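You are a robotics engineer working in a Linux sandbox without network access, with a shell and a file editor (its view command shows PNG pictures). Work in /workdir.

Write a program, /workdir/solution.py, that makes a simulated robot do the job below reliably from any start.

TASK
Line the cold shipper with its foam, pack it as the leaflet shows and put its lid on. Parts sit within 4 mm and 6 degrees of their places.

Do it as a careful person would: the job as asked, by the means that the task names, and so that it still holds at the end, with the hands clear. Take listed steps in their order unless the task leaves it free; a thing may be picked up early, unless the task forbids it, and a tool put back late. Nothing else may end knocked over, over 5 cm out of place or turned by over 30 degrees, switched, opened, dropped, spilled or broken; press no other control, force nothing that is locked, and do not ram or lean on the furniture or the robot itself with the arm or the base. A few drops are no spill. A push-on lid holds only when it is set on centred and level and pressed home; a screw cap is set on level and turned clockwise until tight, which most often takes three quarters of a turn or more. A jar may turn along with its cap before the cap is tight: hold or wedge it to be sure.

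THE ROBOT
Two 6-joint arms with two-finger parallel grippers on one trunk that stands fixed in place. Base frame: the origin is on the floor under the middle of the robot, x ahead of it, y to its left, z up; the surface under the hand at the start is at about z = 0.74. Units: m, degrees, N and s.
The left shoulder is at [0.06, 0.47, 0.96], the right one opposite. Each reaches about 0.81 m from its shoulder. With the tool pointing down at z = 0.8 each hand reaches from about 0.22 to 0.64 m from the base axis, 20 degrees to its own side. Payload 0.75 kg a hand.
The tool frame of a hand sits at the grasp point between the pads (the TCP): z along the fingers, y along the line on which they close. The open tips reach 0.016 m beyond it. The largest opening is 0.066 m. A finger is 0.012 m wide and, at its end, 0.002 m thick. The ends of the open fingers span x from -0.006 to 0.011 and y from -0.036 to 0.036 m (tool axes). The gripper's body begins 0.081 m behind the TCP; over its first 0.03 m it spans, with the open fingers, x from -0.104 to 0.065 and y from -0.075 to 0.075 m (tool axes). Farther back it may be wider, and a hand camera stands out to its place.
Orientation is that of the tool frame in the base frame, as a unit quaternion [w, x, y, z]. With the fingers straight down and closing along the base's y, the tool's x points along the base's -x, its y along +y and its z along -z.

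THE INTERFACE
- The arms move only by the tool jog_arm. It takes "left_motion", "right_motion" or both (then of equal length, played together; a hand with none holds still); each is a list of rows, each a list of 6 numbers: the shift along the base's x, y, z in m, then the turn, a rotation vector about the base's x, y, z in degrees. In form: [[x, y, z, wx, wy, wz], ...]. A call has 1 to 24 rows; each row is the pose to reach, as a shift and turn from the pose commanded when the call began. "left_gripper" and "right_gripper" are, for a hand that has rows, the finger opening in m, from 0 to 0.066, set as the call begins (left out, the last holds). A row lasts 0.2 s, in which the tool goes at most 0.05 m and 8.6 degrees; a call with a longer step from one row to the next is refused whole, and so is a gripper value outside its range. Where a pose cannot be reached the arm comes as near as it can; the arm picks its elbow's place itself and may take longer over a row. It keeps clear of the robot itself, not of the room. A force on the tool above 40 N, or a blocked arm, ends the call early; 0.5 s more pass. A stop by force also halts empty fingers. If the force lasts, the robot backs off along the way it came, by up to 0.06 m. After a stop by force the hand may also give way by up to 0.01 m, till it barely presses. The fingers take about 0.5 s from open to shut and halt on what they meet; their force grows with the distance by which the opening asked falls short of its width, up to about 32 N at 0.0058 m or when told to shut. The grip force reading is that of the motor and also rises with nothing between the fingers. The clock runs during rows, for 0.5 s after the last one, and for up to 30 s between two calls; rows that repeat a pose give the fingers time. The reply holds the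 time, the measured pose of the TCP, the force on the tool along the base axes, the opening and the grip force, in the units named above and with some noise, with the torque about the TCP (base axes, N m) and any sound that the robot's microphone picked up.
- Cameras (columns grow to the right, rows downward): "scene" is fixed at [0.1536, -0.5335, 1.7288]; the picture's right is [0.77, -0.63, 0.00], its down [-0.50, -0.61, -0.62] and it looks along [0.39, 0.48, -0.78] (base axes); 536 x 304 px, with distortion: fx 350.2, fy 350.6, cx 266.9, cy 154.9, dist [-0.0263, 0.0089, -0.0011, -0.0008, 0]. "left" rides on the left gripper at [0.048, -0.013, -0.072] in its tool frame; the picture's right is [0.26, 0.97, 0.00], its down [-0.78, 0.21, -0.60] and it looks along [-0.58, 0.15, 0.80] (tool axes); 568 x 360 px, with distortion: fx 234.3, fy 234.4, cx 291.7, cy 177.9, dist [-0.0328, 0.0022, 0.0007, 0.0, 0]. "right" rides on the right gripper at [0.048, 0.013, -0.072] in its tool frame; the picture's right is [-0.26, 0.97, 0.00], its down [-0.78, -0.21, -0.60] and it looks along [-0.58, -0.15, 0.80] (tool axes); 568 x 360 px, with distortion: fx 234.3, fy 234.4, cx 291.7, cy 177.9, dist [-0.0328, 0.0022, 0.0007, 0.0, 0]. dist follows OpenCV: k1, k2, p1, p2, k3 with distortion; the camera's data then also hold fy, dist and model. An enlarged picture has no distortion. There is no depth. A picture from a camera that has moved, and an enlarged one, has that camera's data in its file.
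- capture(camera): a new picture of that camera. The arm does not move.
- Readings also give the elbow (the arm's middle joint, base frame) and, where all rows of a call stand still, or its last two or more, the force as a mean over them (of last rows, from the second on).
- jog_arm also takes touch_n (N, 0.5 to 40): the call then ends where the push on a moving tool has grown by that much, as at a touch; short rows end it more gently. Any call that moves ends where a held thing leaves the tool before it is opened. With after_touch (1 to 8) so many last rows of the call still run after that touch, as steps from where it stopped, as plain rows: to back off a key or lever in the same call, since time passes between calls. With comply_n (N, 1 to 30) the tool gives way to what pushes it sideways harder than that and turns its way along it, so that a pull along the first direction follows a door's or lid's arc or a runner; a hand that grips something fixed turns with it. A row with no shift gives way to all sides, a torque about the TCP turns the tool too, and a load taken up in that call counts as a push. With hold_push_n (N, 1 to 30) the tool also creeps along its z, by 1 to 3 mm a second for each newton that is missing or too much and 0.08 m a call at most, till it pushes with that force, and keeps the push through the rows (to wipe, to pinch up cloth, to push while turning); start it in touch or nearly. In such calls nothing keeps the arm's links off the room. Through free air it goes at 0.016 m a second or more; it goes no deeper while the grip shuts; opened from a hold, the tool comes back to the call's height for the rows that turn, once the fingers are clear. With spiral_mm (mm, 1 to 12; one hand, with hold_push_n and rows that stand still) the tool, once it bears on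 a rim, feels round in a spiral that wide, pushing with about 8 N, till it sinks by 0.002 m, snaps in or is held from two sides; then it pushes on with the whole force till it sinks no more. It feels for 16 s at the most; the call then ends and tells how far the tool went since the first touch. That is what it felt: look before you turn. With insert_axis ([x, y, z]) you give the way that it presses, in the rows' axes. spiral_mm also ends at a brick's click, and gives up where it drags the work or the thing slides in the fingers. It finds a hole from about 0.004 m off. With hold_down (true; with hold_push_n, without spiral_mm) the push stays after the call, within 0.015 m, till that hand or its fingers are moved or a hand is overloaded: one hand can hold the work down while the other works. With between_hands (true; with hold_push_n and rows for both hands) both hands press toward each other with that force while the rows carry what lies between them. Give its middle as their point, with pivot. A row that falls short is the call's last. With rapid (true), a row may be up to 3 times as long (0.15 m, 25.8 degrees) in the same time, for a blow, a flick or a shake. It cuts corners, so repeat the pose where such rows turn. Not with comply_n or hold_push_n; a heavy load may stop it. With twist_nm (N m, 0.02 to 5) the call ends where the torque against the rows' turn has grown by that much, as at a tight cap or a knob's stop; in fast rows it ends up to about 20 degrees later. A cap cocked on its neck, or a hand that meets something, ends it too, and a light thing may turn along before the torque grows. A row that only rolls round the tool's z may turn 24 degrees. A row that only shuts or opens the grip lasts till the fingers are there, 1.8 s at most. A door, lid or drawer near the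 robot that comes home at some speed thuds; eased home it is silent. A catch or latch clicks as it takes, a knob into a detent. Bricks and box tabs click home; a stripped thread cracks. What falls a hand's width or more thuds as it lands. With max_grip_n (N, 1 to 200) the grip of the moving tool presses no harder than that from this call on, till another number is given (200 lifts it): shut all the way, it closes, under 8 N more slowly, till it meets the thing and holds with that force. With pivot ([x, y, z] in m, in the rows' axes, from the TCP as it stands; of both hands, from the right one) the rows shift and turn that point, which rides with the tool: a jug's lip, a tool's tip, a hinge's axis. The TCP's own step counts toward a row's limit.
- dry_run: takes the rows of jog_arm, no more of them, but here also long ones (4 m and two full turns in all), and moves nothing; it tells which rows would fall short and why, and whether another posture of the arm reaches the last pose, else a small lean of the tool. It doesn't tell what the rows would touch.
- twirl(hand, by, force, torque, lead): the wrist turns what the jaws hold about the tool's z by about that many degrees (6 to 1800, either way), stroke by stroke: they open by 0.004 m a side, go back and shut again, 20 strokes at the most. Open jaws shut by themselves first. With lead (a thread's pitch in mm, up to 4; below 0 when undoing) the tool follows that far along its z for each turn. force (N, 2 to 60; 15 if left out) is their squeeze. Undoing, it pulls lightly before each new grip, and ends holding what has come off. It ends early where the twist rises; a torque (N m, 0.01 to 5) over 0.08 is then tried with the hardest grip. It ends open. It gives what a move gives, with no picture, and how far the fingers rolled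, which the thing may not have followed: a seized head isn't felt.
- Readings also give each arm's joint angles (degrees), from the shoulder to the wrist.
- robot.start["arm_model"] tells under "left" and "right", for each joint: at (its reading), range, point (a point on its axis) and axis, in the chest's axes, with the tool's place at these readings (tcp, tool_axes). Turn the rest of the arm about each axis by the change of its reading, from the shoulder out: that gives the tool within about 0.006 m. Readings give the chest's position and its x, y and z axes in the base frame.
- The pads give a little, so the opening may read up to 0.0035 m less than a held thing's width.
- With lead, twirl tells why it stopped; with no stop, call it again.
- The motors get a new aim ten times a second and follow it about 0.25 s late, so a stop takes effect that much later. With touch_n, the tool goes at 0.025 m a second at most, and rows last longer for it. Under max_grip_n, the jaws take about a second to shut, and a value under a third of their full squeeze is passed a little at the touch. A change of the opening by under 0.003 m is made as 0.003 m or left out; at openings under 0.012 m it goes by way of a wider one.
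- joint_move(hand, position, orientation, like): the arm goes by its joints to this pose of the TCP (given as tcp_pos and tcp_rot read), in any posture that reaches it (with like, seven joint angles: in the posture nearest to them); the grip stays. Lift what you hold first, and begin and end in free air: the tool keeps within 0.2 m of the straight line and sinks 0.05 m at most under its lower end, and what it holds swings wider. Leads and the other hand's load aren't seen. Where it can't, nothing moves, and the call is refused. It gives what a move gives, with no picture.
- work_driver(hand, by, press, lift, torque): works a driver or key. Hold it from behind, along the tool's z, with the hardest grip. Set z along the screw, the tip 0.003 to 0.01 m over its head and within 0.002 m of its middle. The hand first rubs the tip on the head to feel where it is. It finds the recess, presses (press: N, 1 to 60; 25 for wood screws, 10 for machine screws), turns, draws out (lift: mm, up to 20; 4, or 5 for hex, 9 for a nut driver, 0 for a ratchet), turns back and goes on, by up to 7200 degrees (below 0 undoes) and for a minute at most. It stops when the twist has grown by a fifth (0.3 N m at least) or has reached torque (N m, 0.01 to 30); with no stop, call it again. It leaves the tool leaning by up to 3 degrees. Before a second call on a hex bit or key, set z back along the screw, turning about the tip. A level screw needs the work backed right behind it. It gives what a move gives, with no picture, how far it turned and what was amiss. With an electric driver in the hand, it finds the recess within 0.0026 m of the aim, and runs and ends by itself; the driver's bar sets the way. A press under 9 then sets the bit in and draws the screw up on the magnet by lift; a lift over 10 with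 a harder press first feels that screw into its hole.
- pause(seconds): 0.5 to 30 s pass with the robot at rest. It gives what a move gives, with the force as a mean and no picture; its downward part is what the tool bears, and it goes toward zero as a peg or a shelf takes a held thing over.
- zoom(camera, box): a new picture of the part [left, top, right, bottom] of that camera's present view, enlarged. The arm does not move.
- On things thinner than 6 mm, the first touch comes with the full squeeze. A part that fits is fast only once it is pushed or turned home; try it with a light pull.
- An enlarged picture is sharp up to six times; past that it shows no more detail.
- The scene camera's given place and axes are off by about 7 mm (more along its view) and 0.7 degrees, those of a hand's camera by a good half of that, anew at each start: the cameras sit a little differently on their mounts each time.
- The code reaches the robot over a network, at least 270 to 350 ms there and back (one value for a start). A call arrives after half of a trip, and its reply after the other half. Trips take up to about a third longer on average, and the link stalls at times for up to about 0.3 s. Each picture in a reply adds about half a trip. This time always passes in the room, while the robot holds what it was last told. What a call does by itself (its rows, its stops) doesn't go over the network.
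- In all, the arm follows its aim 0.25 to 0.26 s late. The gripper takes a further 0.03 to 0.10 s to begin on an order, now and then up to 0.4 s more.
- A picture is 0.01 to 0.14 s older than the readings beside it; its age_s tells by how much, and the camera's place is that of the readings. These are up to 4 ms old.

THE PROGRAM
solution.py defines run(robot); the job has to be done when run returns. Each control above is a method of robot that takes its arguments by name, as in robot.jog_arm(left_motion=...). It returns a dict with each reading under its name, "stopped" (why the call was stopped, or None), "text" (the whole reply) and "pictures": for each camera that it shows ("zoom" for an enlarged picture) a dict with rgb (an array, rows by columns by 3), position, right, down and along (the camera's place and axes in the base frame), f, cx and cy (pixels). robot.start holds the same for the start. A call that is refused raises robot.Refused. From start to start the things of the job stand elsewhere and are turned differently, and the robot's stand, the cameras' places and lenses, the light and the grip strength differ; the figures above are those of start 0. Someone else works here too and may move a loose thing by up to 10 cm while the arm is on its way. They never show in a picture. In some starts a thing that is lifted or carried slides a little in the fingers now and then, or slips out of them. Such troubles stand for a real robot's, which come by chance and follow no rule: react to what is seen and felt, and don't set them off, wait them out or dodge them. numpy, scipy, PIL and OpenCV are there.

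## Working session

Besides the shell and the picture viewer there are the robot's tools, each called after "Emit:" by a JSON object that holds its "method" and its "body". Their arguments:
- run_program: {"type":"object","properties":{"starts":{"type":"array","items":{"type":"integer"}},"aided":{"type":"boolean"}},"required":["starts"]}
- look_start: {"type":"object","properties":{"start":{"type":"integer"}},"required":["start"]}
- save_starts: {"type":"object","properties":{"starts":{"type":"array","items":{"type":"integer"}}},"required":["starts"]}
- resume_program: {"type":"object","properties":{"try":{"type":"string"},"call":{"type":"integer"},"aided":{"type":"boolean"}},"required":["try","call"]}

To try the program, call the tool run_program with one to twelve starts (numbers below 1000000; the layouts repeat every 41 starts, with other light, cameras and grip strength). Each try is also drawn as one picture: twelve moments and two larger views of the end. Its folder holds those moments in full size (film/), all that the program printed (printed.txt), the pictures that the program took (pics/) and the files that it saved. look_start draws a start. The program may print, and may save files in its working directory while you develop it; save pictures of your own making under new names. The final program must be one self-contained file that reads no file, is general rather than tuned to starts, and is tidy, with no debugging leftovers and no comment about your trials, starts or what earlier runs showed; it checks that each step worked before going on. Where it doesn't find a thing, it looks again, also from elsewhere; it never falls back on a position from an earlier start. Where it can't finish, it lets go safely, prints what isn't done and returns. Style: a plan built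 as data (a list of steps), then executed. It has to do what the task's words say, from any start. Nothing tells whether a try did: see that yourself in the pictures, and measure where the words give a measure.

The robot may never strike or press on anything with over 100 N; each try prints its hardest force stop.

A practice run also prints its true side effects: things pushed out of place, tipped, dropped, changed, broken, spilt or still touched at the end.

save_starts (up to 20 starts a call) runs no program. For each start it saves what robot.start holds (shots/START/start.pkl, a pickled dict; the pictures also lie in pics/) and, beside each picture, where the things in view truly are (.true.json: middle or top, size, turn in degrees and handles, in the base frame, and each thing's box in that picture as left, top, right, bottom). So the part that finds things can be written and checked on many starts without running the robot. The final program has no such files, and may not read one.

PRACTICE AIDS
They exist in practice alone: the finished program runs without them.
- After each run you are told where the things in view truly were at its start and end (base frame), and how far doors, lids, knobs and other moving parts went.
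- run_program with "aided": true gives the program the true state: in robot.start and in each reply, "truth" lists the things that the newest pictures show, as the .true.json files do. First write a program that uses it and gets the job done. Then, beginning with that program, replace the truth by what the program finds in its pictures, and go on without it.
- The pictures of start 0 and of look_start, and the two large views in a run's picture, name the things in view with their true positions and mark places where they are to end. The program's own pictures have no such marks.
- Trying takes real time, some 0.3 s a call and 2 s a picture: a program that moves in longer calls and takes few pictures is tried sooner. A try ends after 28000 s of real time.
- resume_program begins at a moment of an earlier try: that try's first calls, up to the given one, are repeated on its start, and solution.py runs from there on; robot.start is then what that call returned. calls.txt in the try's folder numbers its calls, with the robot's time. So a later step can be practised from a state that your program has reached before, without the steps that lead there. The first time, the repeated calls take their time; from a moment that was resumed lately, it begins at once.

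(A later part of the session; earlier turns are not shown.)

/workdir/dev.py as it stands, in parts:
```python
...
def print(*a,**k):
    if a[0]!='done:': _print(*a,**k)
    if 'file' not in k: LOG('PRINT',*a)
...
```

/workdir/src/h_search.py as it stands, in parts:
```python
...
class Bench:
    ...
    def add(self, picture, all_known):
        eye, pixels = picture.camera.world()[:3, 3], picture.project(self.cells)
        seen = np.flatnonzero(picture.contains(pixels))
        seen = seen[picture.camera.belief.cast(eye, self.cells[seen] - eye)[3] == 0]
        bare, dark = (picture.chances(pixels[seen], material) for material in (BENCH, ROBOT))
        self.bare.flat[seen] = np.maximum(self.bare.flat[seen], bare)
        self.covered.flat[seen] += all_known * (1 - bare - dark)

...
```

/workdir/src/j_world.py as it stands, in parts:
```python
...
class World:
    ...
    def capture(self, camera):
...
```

```bash
cd /workdir && ls runs/036_start33 && cat > a_end.py <<'E'
import numpy as np,sys
SE={'p':[(0,0,788,0)],'l':[(0,s*59.5,804,0) for s in(1,-1)],'s':[(s*105.5,0,804,90) for s in(1,-1)],'b':[(s*80,0,800,0) for s in(1,-1)],'j':[(s*36,0,797,None) for s in(1,-1)],'d':[(0,0,852,0)]}
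for line in sys.stdin:
    n,box,*parts=[x.split() for x in line.split(';')]; bx,by,a=map(float,box); o=[]; used=set(); w=[0,0]
    for k,*v in parts:
        x,y,z,t=map(float,v); u=((x-bx)+1j*(y-by))*np.exp(-1j*np.radians(a))
        d,s=min((np.linalg.norm([u.real-s[0],u.imag-s[1],z-s[2]]),s) for s in SE[k]); used.add((k,s))
        r=0 if s[3] is None else abs((t-a-s[3]+90)%180-90); o.append('%s%.1f'%(k,d)); w=np.maximum(w,(d,r))
    print(*n,'seats',len(used),'worst %.1f mm %d deg |'%tuple(w),*o)
E
python3 a_end.py <<'E'
30;309 55 90;p 309 55 788 90;l 249 56 804 -90;s 310 161 804 0;b 308 -24 800 -90;j 309 20 797 0;l 369 55 804 -90;s 309 -50 804 0;b 310 135 800 -90;j 309 92 797 0;d 308 54 852 -90
31;314 74 97;p 315 74 788 -83;l 374 80 804 -83;s 327 -31 804 7;b 305 154 800 -83;j 318 37 797 0;l 255 67 804 -84;s 302 179 804 7;b 324 -6 800 -84;j 311 110 797 0;d 314 74 852 -84
32;367 -68 -87;p 367 -67 788 93;l 307 -70 804 -87;s 361 38 804 3;b 372 -147 800 -87;j 365 -31 797 0;l 427 -65 804 -87;s 374 -172 804 3;b 363 12 800 -87;j 370 -103 797 0;d 368 -68 852 -87
33;365 6 -163;p 365 6 788 -163;l 383 -52 804 17;s 265 -27 804 -73;b 289 -18 800 -163;l 347 63 804 17;s 466 35 804 -73;j 331 -5 797 0;d 364 4 852 17
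34;322 -62 87;p 322 -62 788 -93;l 382 -66 804 -93;s 317 -167 804 -3;b 319 -142 800 -94;j 320 -99 797 0;l 263 -59 804 -93;s 329 44 804 -4;b 327 18 800 -93;j 325 -26 797 0;d 321 -62 852 87
35;375 38 81;p 375 38 788 -98;l 434 29 804 -98;s 359 -66 804 -9;b 387 116 800 -99;j 380 74 797 0;l 316 48 804 -99;s 390 142 804 -9;b 363 -40 800 -98;j 369 3 797 0;d 375 36 852 -99
36;325 -66 -92;p 326 -66 788 -92;l 385 -69 804 -92;s 322 -171 804 -2;b 330 13 800 -92;j 324 -102 797 0;l 265 -64 804 -92;s 330 39 804 -2;b 322 -146 800 -93;j 328 -30 797 0;d 325 -67 852 -92
37;362 -12 -4;p 362 -11 788 176;l 358 -70 804 -4;s 258 -3 804 -94;b 442 -18 800 175;j 398 -14 797 0;l 367 48 804 -4;s 468 -18 804 -94;b 283 -5 800 -4;j 327 -8 797 0;d 363 -11 852 176
38;365 3 12;p 366 4 788 -168;l 377 -54 804 12;b 444 22 800 -168;j 401 12 797 0;l 352 62 804 12;s 469 27 804 -78;b 287 -13 800 -168;j 330 -5 797 0;d 366 3 852 -168
39;378 -37 99;p 379 -36 788 99;l 438 -27 804 -81;s 395 -142 804 9;b 368 42 800 -81;j 374 -1 797 0;l 319 -46 804 -81;s 363 68 804 9;b 390 -116 800 -81;j 384 -72 797 0;d 378 -37 852 -81
40;383 -57 -97;p 384 -58 788 -97;l 443 -64 804 -97;s 371 -162 804 -7;b 394 22 800 84;j 388 -23 797 0;l 324 -49 804 -97;s 397 47 804 -7;b 375 -137 800 -97;j 380 -92 797 0;d 382 -58 852 -97
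E
cat runs/036_start33/printed.txt | head -3; tail -45 runs/036_start33/calls.txt | tr '\n' ';' | cut -c1-1500
```

```text
calls.txt
film
film.png
pics
printed.txt
solution.py
30 seats 10 worst 1.4 mm 0 deg | p0.0 l1.1 s1.1 b1.4 j1.0 l0.5 s0.5 b1.0 j1.0 d1.4
31 seats 10 worst 1.6 mm 1 deg | p1.0 l1.6 s0.3 b1.0 j1.3 l0.3 s0.9 b0.6 j1.4 d0.0
32 seats 10 worst 2.0 mm 0 deg | p1.0 l1.3 s0.8 b1.2 j1.1 l0.6 s2.0 b0.2 j1.5 d1.0
33 seats 8 worst 2.3 mm 0 deg | p0.0 l1.3 s2.3 b0.8 l0.6 s1.8 j0.6 d2.2
34 seats 10 worst 1.6 mm 1 deg | p0.0 l1.1 s0.6 b1.2 j1.1 l0.4 s1.6 b0.8 j1.1 d1.0
35 seats 10 worst 2.0 mm 1 deg | p0.0 l0.4 s0.5 b1.1 j0.8 l0.7 s1.5 b1.1 j0.7 d2.0
36 seats 10 worst 2.4 mm 1 deg | p1.0 l1.1 s0.8 b2.4 j0.3 l0.5 s1.4 b0.2 j1.7 d1.0
37 seats 10 worst 2.1 mm 1 deg | p1.0 l1.4 s2.1 b0.5 j0.5 l1.1 s1.6 b1.6 j1.7 d1.4
38 seats 9 worst 2.5 mm 0 deg | p1.4 l1.3 b2.5 j1.7 l1.0 s2.2 b0.7 j0.6 d1.0
39 seats 10 worst 2.5 mm 0 deg | p1.4 l1.4 s0.9 b2.5 j1.7 l0.4 s1.7 b0.5 j0.7 d0.0
40 seats 10 worst 1.8 mm 1 deg | p1.4 l1.0 s0.9 b1.3 j1.8 l0.8 s1.3 b1.8 j1.6 d1.4
trouble: the cold shipper has been moved
trouble: the long foam panel is not where it was
done: lay the floor pad in (1.3 mm and 0.2 degrees off)
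466 740.6 s zoom;467 743.0 s jog_arm;468 744.1 s joint_move;469 748.0 s jog_arm;470 751.6 s jog_arm;471 752.7 s joint_move;472 754.4 s jog_arm;473 759.1 s jog_arm;474 763.7 s jog_arm;475 768.2 s jog_arm;476 768.5 s capture;477 769.2 s zoom;478 775.1 s jog_arm;479 775.5 s capture;480 780.8 s jog_arm;481 785.6 s jog_arm;482 785.9 s capture;483 791.3 s jog_arm;484 795.6 s jog_arm;485 796.0 s capture;486 796.5 s zoom;487 797.1 s zoom;488 799.1 s jog_arm;489 799.4 s capture;490 800.0 s zoom;491 800.6 s zoom;492 802.3 s jog_arm;493 803.5 s jog_arm;494 805.6 s jog_arm;495 806.9 s jog_arm;496 807.2 s capture;497 807.8 s zoom;498 808.4 s zoom;499 810.0 s jog_arm;500 811.5 s jog_arm;501 811.9 s capture;502 812.4 s zoom;503 813.0 s zoom;504 814.5 s jog_arm;505 816.1 s jog_arm;506 818.4 s jog_arm;507 818.7 s capture;508 819.3 s zoom;509 819.9 s zoom;510 825.0 s jog_arm;
```

View /workdir/runs/036_start33/film.png

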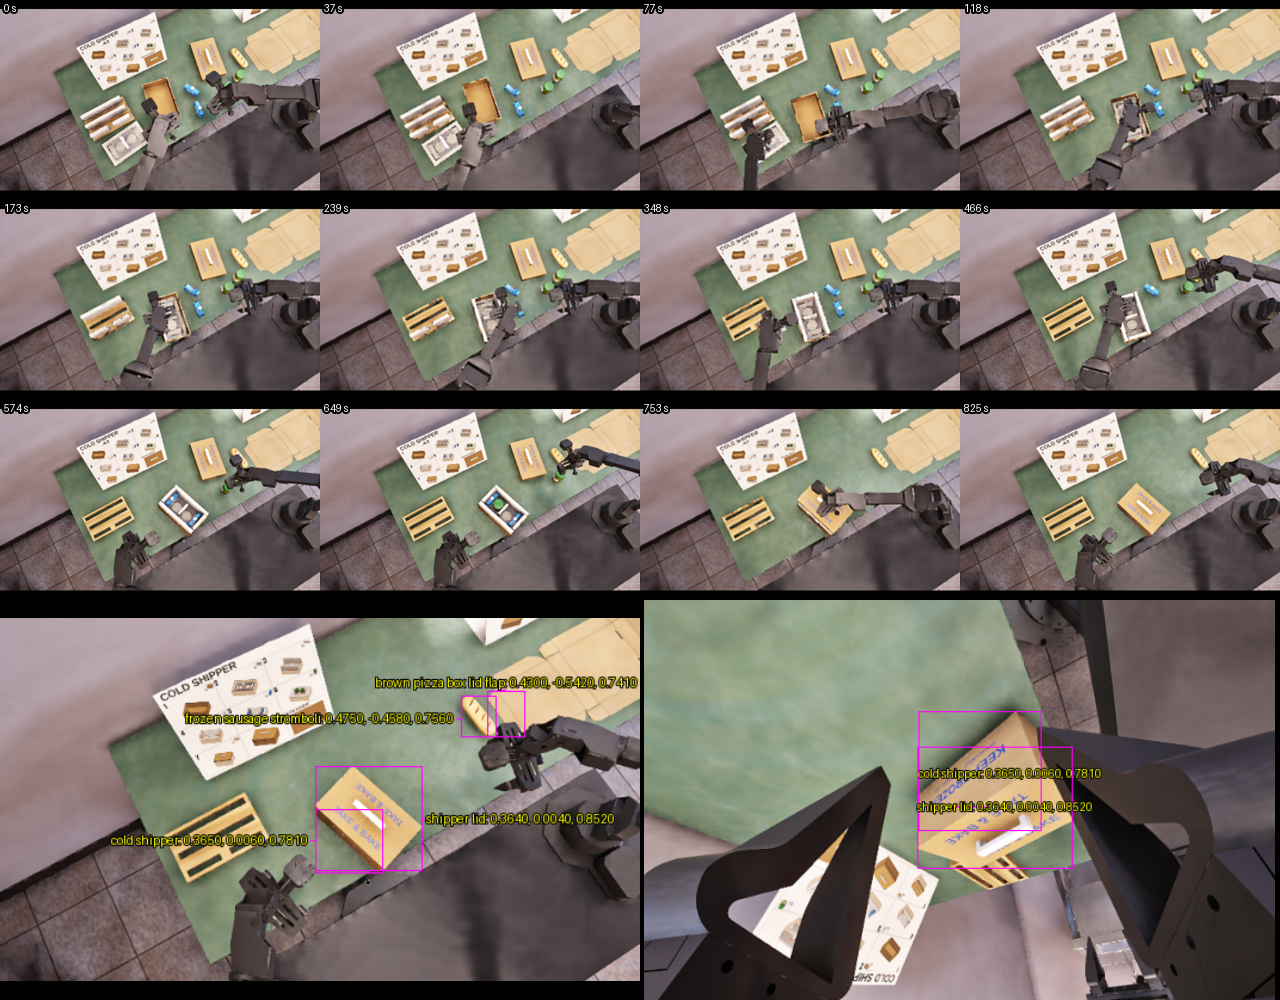

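View /workdir/runs/036_start34/film.png

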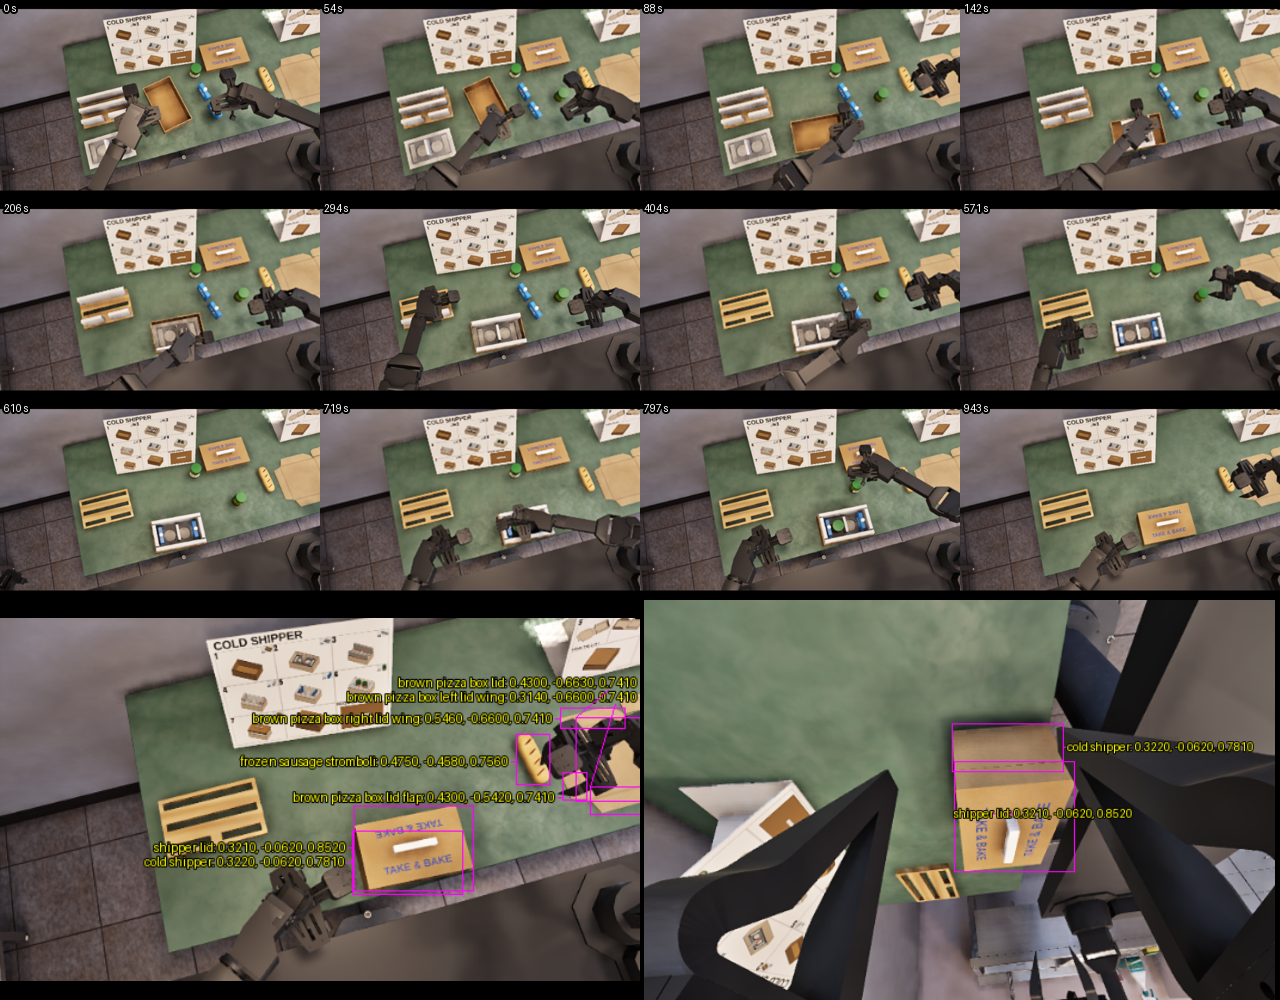

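```bash
cd /workdir && for s in 33 34 36 38; do echo "== $s"; grep -n "joint_move\|stop" runs/036_start$s/calls.txt | cut -d: -f2- | tr '\n' ';' | cut -c1-600; echo; done; tail -52 runs/036_start38/calls.txt | tr '\n' ';' | cut -c1-1300; cat > solution.py <<'E'
def run(robot):
    for camera in ("scene", "left", "right"):
        robot.capture(camera=camera)
E
```

```text
== 33
1 1.1 s joint_move;4 9.2 s joint_move;468 744.1 s joint_move;471 752.7 s joint_move;

== 34
1 1.2 s joint_move;3 7.9 s joint_move;357 590.0 s joint_move;360 593.9 s joint_move;363 602.6 s joint_move;

== 36
1 1.1 s joint_move;4 9.7 s joint_move;491 789.4 s joint_move;494 793.1 s joint_move;497 801.2 s joint_move;

== 38
1 1.1 s joint_move;4 9.5 s joint_move;

457 686.5 s zoom;458 688.5 s jog_arm;459 688.8 s capture;460 689.3 s zoom;461 691.1 s jog_arm;462 691.4 s capture;463 691.8 s zoom;464 693.4 s jog_arm;465 695.0 s jog_arm;466 697.8 s jog_arm;467 698.1 s capture;468 698.6 s zoom;469 704.5 s jog_arm;470 707.9 s jog_arm;471 709.4 s jog_arm;472 709.7 s capture;473 710.2 s zoom;474 710.7 s zoom;475 711.3 s capture;476 711.8 s capture;477 712.3 s capture;478 714.4 s jog_arm;479 715.7 s jog_arm;480 716.0 s capture;481 718.1 s jog_arm;482 718.4 s capture;483 720.0 s jog_arm;484 721.8 s jog_arm;485 724.0 s jog_arm;486 729.4 s jog_arm;487 734.6 s jog_arm;488 734.9 s capture;489 735.4 s zoom;490 737.4 s jog_arm;491 737.7 s capture;492 738.2 s zoom;493 739.7 s jog_arm;494 740.9 s jog_arm;495 742.9 s jog_arm;496 744.1 s jog_arm;497 744.5 s capture;498 745.0 s zoom;499 746.7 s jog_arm;500 748.1 s jog_arm;501 748.4 s capture;502 748.9 s zoom;503 750.3 s jog_arm;504 751.9 s jog_arm;505 754.1 s jog_arm;506 754.4 s capture;507 754.9 s zoom;508 760.1 s jog_arm;
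```

Emit:
{"method": "resume_program", "body": {"try": "036_start33", "call": 438}}

```text
start 33: the program ran to its end; ended at 704 s after 3 calls; force stops 0; side effects: none; picture: runs/037_start33/film.png
truly, at the start (base frame, m): cold shipper middle [0.461, 0.084, 0.781], turned 168.0 degrees; foam floor pad middle [0.367, 0.357, 0.784], turned -84.0 degrees; long foam panel middle [0.59, 0.38, 0.788], turned -90.0 degrees; short foam panel middle [0.48, 0.444, 0.788], turned -90.0 degrees; ice brick middle [0.44, -0.098, 0.784], turned -63.0 degrees; frozen pesto jar middle [0.352, -0.279, 0.781], turned 110.0 degrees; long foam panel middle [0.535, 0.38, 0.788], turned -90.0 degrees; short foam panel middle [0.48, 0.316, 0.788], turned -90.0 degrees; ice brick middle [0.328, -0.075, 0.784], turned -98.0 degrees; frozen pesto jar middle [0.377, -0.377, 0.781], turned 160.0 degrees; shipper lid middle [0.562, -0.289, 0.768], turned -14.0 degrees
truly, at the end (base frame, m): cold shipper middle [0.365, 0.006, 0.781], turned -163.0 degrees; foam floor pad middle [0.365, 0.006, 0.788], turned -163.0 degrees; long foam panel middle [0.383, -0.052, 0.804], turned 17.0 degrees; short foam panel middle [0.264, -0.027, 0.804], turned -73.0 degrees; ice brick middle [0.289, -0.018, 0.8], turned -163.0 degrees; frozen pesto jar middle [0.399, 0.015, 0.797], turned 133.0 degrees; long foam panel middle [0.347, 0.063, 0.804], turned 17.0 degrees; short foam panel middle [0.466, 0.035, 0.804], turned -73.0 degrees; ice brick middle [0.442, 0.029, 0.8], turned 17.0 degrees; frozen pesto jar middle [0.331, -0.005, 0.797], turned -178.0 degrees; shipper lid middle [0.562, -0.289, 0.768], turned -14.0 degrees
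truly, parts that move: brown pizza box lid flap turns from 90 (shut) to 0 (open) degrees: 0 at the start, 0 to 0 on the way, 0 at the end; brown pizza box left lid wing turns from 90 (shut) to 0 (open) degrees: 0 at the start, 0 to 0 on the way, 0 at the end; brown pizza box lid turns from 90 (shut) to 0 (open) degrees: -0 at the start, -0 to -0 on the way, -0 at the end; brown pizza box left back ear turns from 90 (shut) to 0 (open) degrees: 0 at the start, 0 to 0 on the way, 0 at the end; brown pizza box back wall turns from 90 (shut) to 0 (open) degrees: -0 at the start, -0 to -0 on the way, -0 at the end; brown pizza box left side turns from 90 (shut) to 0 (open) degrees: 0 at the start, 0 to 0 on the way, 0 at the end; brown pizza box right lid wing turns from 90 (shut) to 0 (open) degrees: 0 at the start, 0 to 0 on the way, 0 at the end
```

Emit:
{"method": "resume_program", "body": {"try": "036_start38", "call": 472}}

```text
start 38: the program ran to its end; ended at 711 s after 3 calls; force stops 0; side effects: none; picture: runs/038_start38/film.png
truly, at the start (base frame, m): cold shipper middle [0.509, 0.023, 0.781], turned -4.0 degrees; foam floor pad middle [0.348, 0.243, 0.784], turned -88.0 degrees; long foam panel middle [0.59, 0.28, 0.788], turned -90.0 degrees; short foam panel middle [0.48, 0.344, 0.788], turned -90.0 degrees; ice brick middle [0.323, -0.181, 0.784], turned -74.0 degrees; frozen pesto jar middle [0.456, -0.116, 0.781], turned 116.0 degrees; long foam panel middle [0.535, 0.28, 0.788], turned -90.0 degrees; short foam panel middle [0.48, 0.216, 0.788], turned -90.0 degrees; ice brick middle [0.328, -0.28, 0.784], turned -71.0 degrees; frozen pesto jar middle [0.307, -0.379, 0.781], turned 38.0 degrees; shipper lid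 middle [0.519, -0.317, 0.768], turned -90.0 degrees
truly, at the end (base frame, m): cold shipper middle [0.365, 0.003, 0.781], turned 12.0 degrees; foam floor pad middle [0.366, 0.004, 0.788], turned -168.0 degrees; long foam panel middle [0.377, -0.054, 0.804], turned 12.0 degrees; short foam panel middle [0.262, -0.018, 0.804], turned -78.0 degrees; ice brick middle [0.444, 0.022, 0.8], turned -168.0 degrees; frozen pesto jar middle [0.401, 0.012, 0.797], turned 108.0 degrees; long foam panel middle [0.352, 0.063, 0.804], turned 12.0 degrees; short foam panel middle [0.469, 0.027, 0.804], turned -78.0 degrees; ice brick middle [0.287, -0.013, 0.8], turned -168.0 degrees; frozen pesto jar middle [0.33, -0.005, 0.797], turned 34.0 degrees; shipper lid middle [0.519, -0.317, 0.768], turned -90.0 degrees; frozen sausage stromboli middle [0.475, -0.558, 0.756], turned -87.0 degrees; brown pizza box lid flap middle [0.43, -0.642, 0.741], turned to 0.0 degrees (shut 90.0, open 0.0); cold shipper leaflet middle [0.759, 0.012, 0.873], turned -90.0 degrees
truly, parts that move: brown pizza box lid flap turns from 90 (shut) to 0 (open) degrees: 0 at the start, 0 to 0 on the way, 0 at the end; brown pizza box left lid wing turns from 90 (shut) to 0 (open) degrees: 0 at the start, 0 to 0 on the way, 0 at the end; brown pizza box lid turns from 90 (shut) to 0 (open) degrees: -0 at the start, -0 to -0 on the way, -0 at the end; brown pizza box left back ear turns from 90 (shut) to 0 (open) degrees: 0 at the start, 0 to 0 on the way, 0 at the end
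```

```bash
cd /workdir && cp old/final_a.py solution.py && cmp solution.py runs/036_start33/solution.py && echo restored
```

```text
restored
```

```bash
cd /workdir && python3 a_end.py <<'E'
33;365 6 -163;j 399 15 797 0;b 442 29 800 17
38;365 3 12;s 262 -18 804 -78
E
sed -n 430,470p runs/036_start33/calls.txt | tr '\n' ';'; echo; ls runs/036_start33/pics/*.png | tail -42 | xargs -n1 basename | tr '\n' ' '; cat mont.py; for s in 34 36; do ls runs/036_start$s/pics/*scene.png | xargs -n1 basename | tr '\n' ' '; echo; done; cat $(ls runs/036_start33/pics/*.json | tail -1) | cut -c1-400
```

```text
33 seats 2 worst 1.6 mm 0 deg | j1.6 b0.6
38 seats 1 worst 1.0 mm 0 deg | s1.0
430 691.1 s jog_arm;431 692.4 s jog_arm;432 694.5 s jog_arm;433 694.8 s capture;434 695.4 s zoom;435 696.0 s zoom;436 697.9 s jog_arm;437 699.4 s jog_arm;438 702.0 s jog_arm;439 702.4 s capture;440 703.0 s zoom;441 703.6 s zoom;442 711.2 s jog_arm;443 712.7 s jog_arm;444 713.0 s capture;445 713.6 s zoom;446 714.2 s zoom;447 714.8 s capture;448 715.4 s capture;449 716.0 s capture;450 718.0 s jog_arm;451 719.5 s jog_arm;452 719.8 s capture;453 721.7 s jog_arm;454 722.1 s capture;455 723.8 s jog_arm;456 725.7 s jog_arm;457 727.9 s jog_arm;458 731.8 s jog_arm;459 735.5 s jog_arm;460 735.8 s capture;461 736.4 s zoom;462 737.0 s zoom;463 739.2 s jog_arm;464 739.5 s capture;465 740.1 s zoom;466 740.6 s zoom;467 743.0 s jog_arm;468 744.1 s joint_move;469 748.0 s jog_arm;470 751.6 s jog_arm;
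467_right.png 468_zoom.png 469_zoom.png 474_right.png 475_zoom.png 476_zoom.png 480_right.png 481_zoom.png 482_zoom.png 485_right.png 486_zoom.png 487_zoom.png 488_scene.png 489_left.png 490_right.png 493_right.png 495_right.png 501_right.png 502_zoom.png 503_zoom.png 505_right.png 506_zoom.png 507_zoom.png 518_scene.png 519_zoom.png 521_left.png 524_right.png 527_right.png 528_zoom.png 529_zoom.png 531_right.png 532_zoom.png 533_zoom.png 538_right.png 539_zoom.png 540_zoom.png 544_right.png 545_zoom.png 546_zoom.png 550_right.png 551_zoom.png 552_zoom.png import sys
from PIL import Image, ImageDraw
def mont(files,out,cols=3,scale=1.0):
    ims=[Image.open(f).convert('RGB') if isinstance(f,str) else Image.fromarray(f) for f in files]
    w=int(max(i.width for i in ims)*scale);h=int(max(i.height for i in ims)*scale)
    rows=(len(ims)+cols-1)//cols
    M=Image.new('RGB',(w*cols,h*rows))
    for k,i in enumerate(ims):
        i=i.resize((int(i.width*scale),int(i.height*scale)),Image.LANCZOS)
        if isinstance(files[k],str): ImageDraw.Draw(i).text((2,2),files[k][-34:],fill=(255,255,0))
        M.paste(i,(k%cols*w,k//cols*h))
    M.save(out)
if __name__=='__main__':
    mont(sys.argv[4:],sys.argv[1],int(sys.argv[2]),float(sys.argv[3]))
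000_scene.png 008_scene.png 029_scene.png 062_scene.png 107_scene.png 151_scene.png 196_scene.png 242_scene.png 295_scene.png 336_scene.png 386_scene.png 407_scene.png 420_scene.png 442_scene.png 488_scene.png 500_scene.png 519_scene.png 573_scene.png 593_scene.png 
000_scene.png 009_scene.png 031_scene.png 058_scene.png 104_scene.png 148_scene.png 198_scene.png 241_scene.png 287_scene.png 337_scene.png 381_scene.png 423_scene.png 444_scene.png 483_scene.png 524_scene.png 545_scene.png 555_scene.png 
{"position": [0.2614, 0.3394, 1.058], "right": [0.8857, 0.4585, -0.0735], "down": [0.3533, -0.563, 0.7471], "along": [0.3011, -0.6877, -0.6606], "f": 529.7, "cx": 359.4, "cy": 187.8, "age_s": 0.018}
```

```bash
cd /workdir && P=runs/036_start33/pics; python3 mont.py /tmp/m1.png 3 0.7 $P/501_right.png $P/502_zoom.png $P/503_zoom.png $P/505_right.png $P/506_zoom.png $P/507_zoom.png; python3 mont.py /tmp/m2.png 2 1.2 runs/036_start34/pics/{386,407}_scene.png runs/036_start36/pics/{524,545}_scene.png
```

```text
(no output)
```

View /tmp/m1.png

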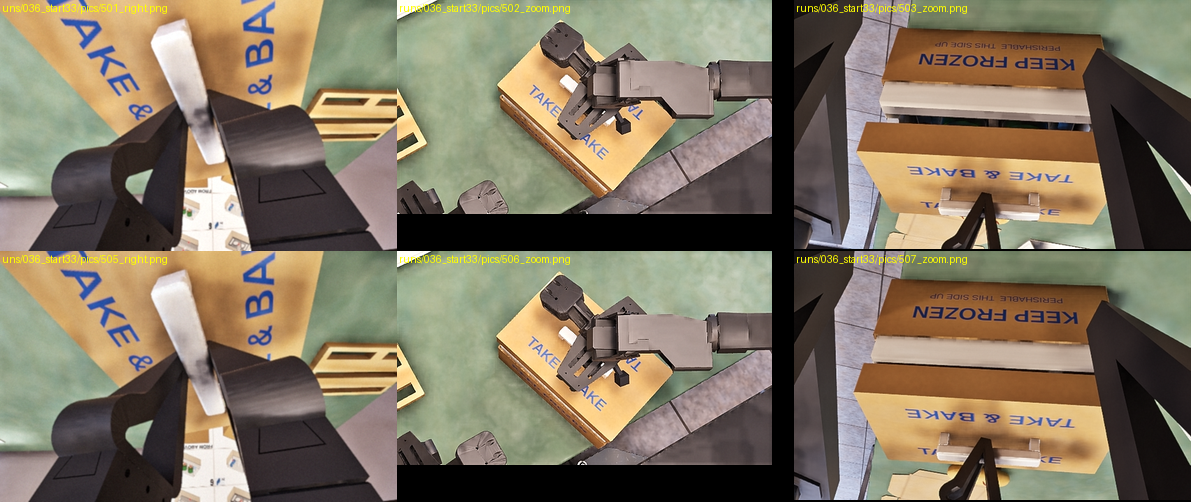

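View /tmp/m2.png

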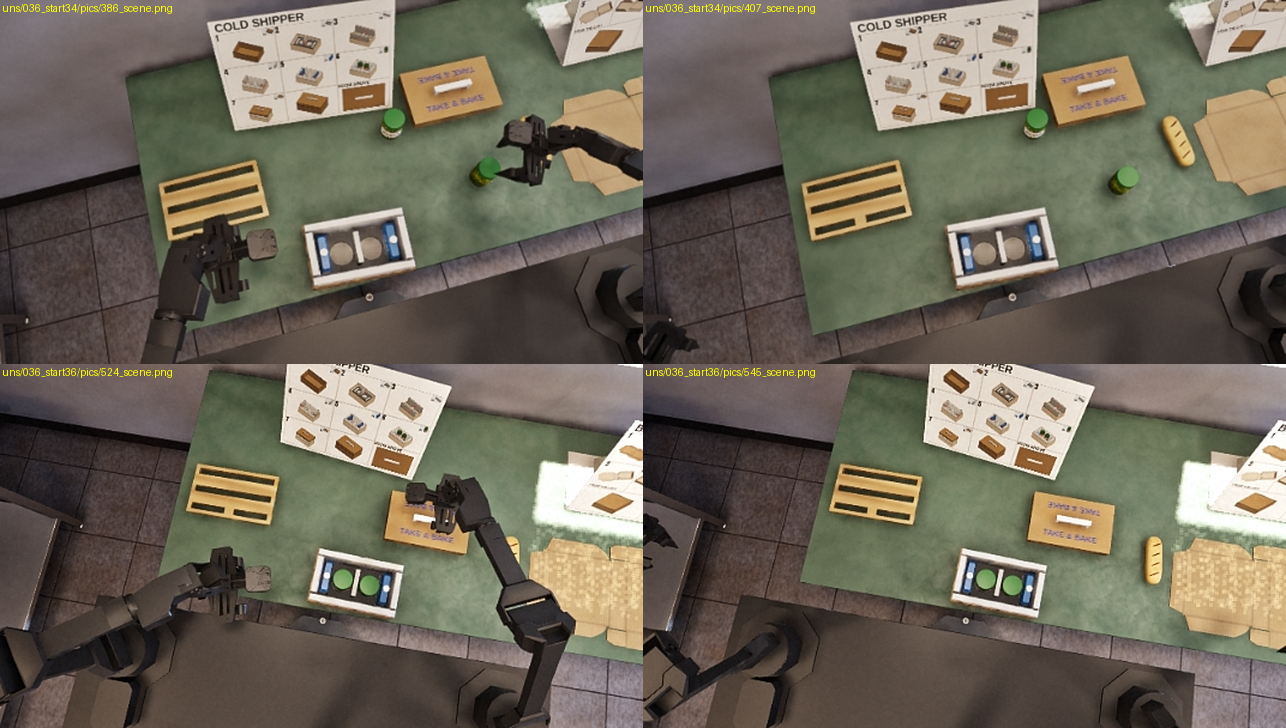

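```bash
cd /workdir && cmp solution.py old/final_a.py && python3 -c "print([41*(100+7*i)+l for i,l in enumerate([1,3,6,10,11,14,16,17,20,22,24,27])])"
```

```text
[4101, 4390, 4680, 4971, 5259, 5549, 5838, 6126, 6416, 6705, 6994, 7284]
```

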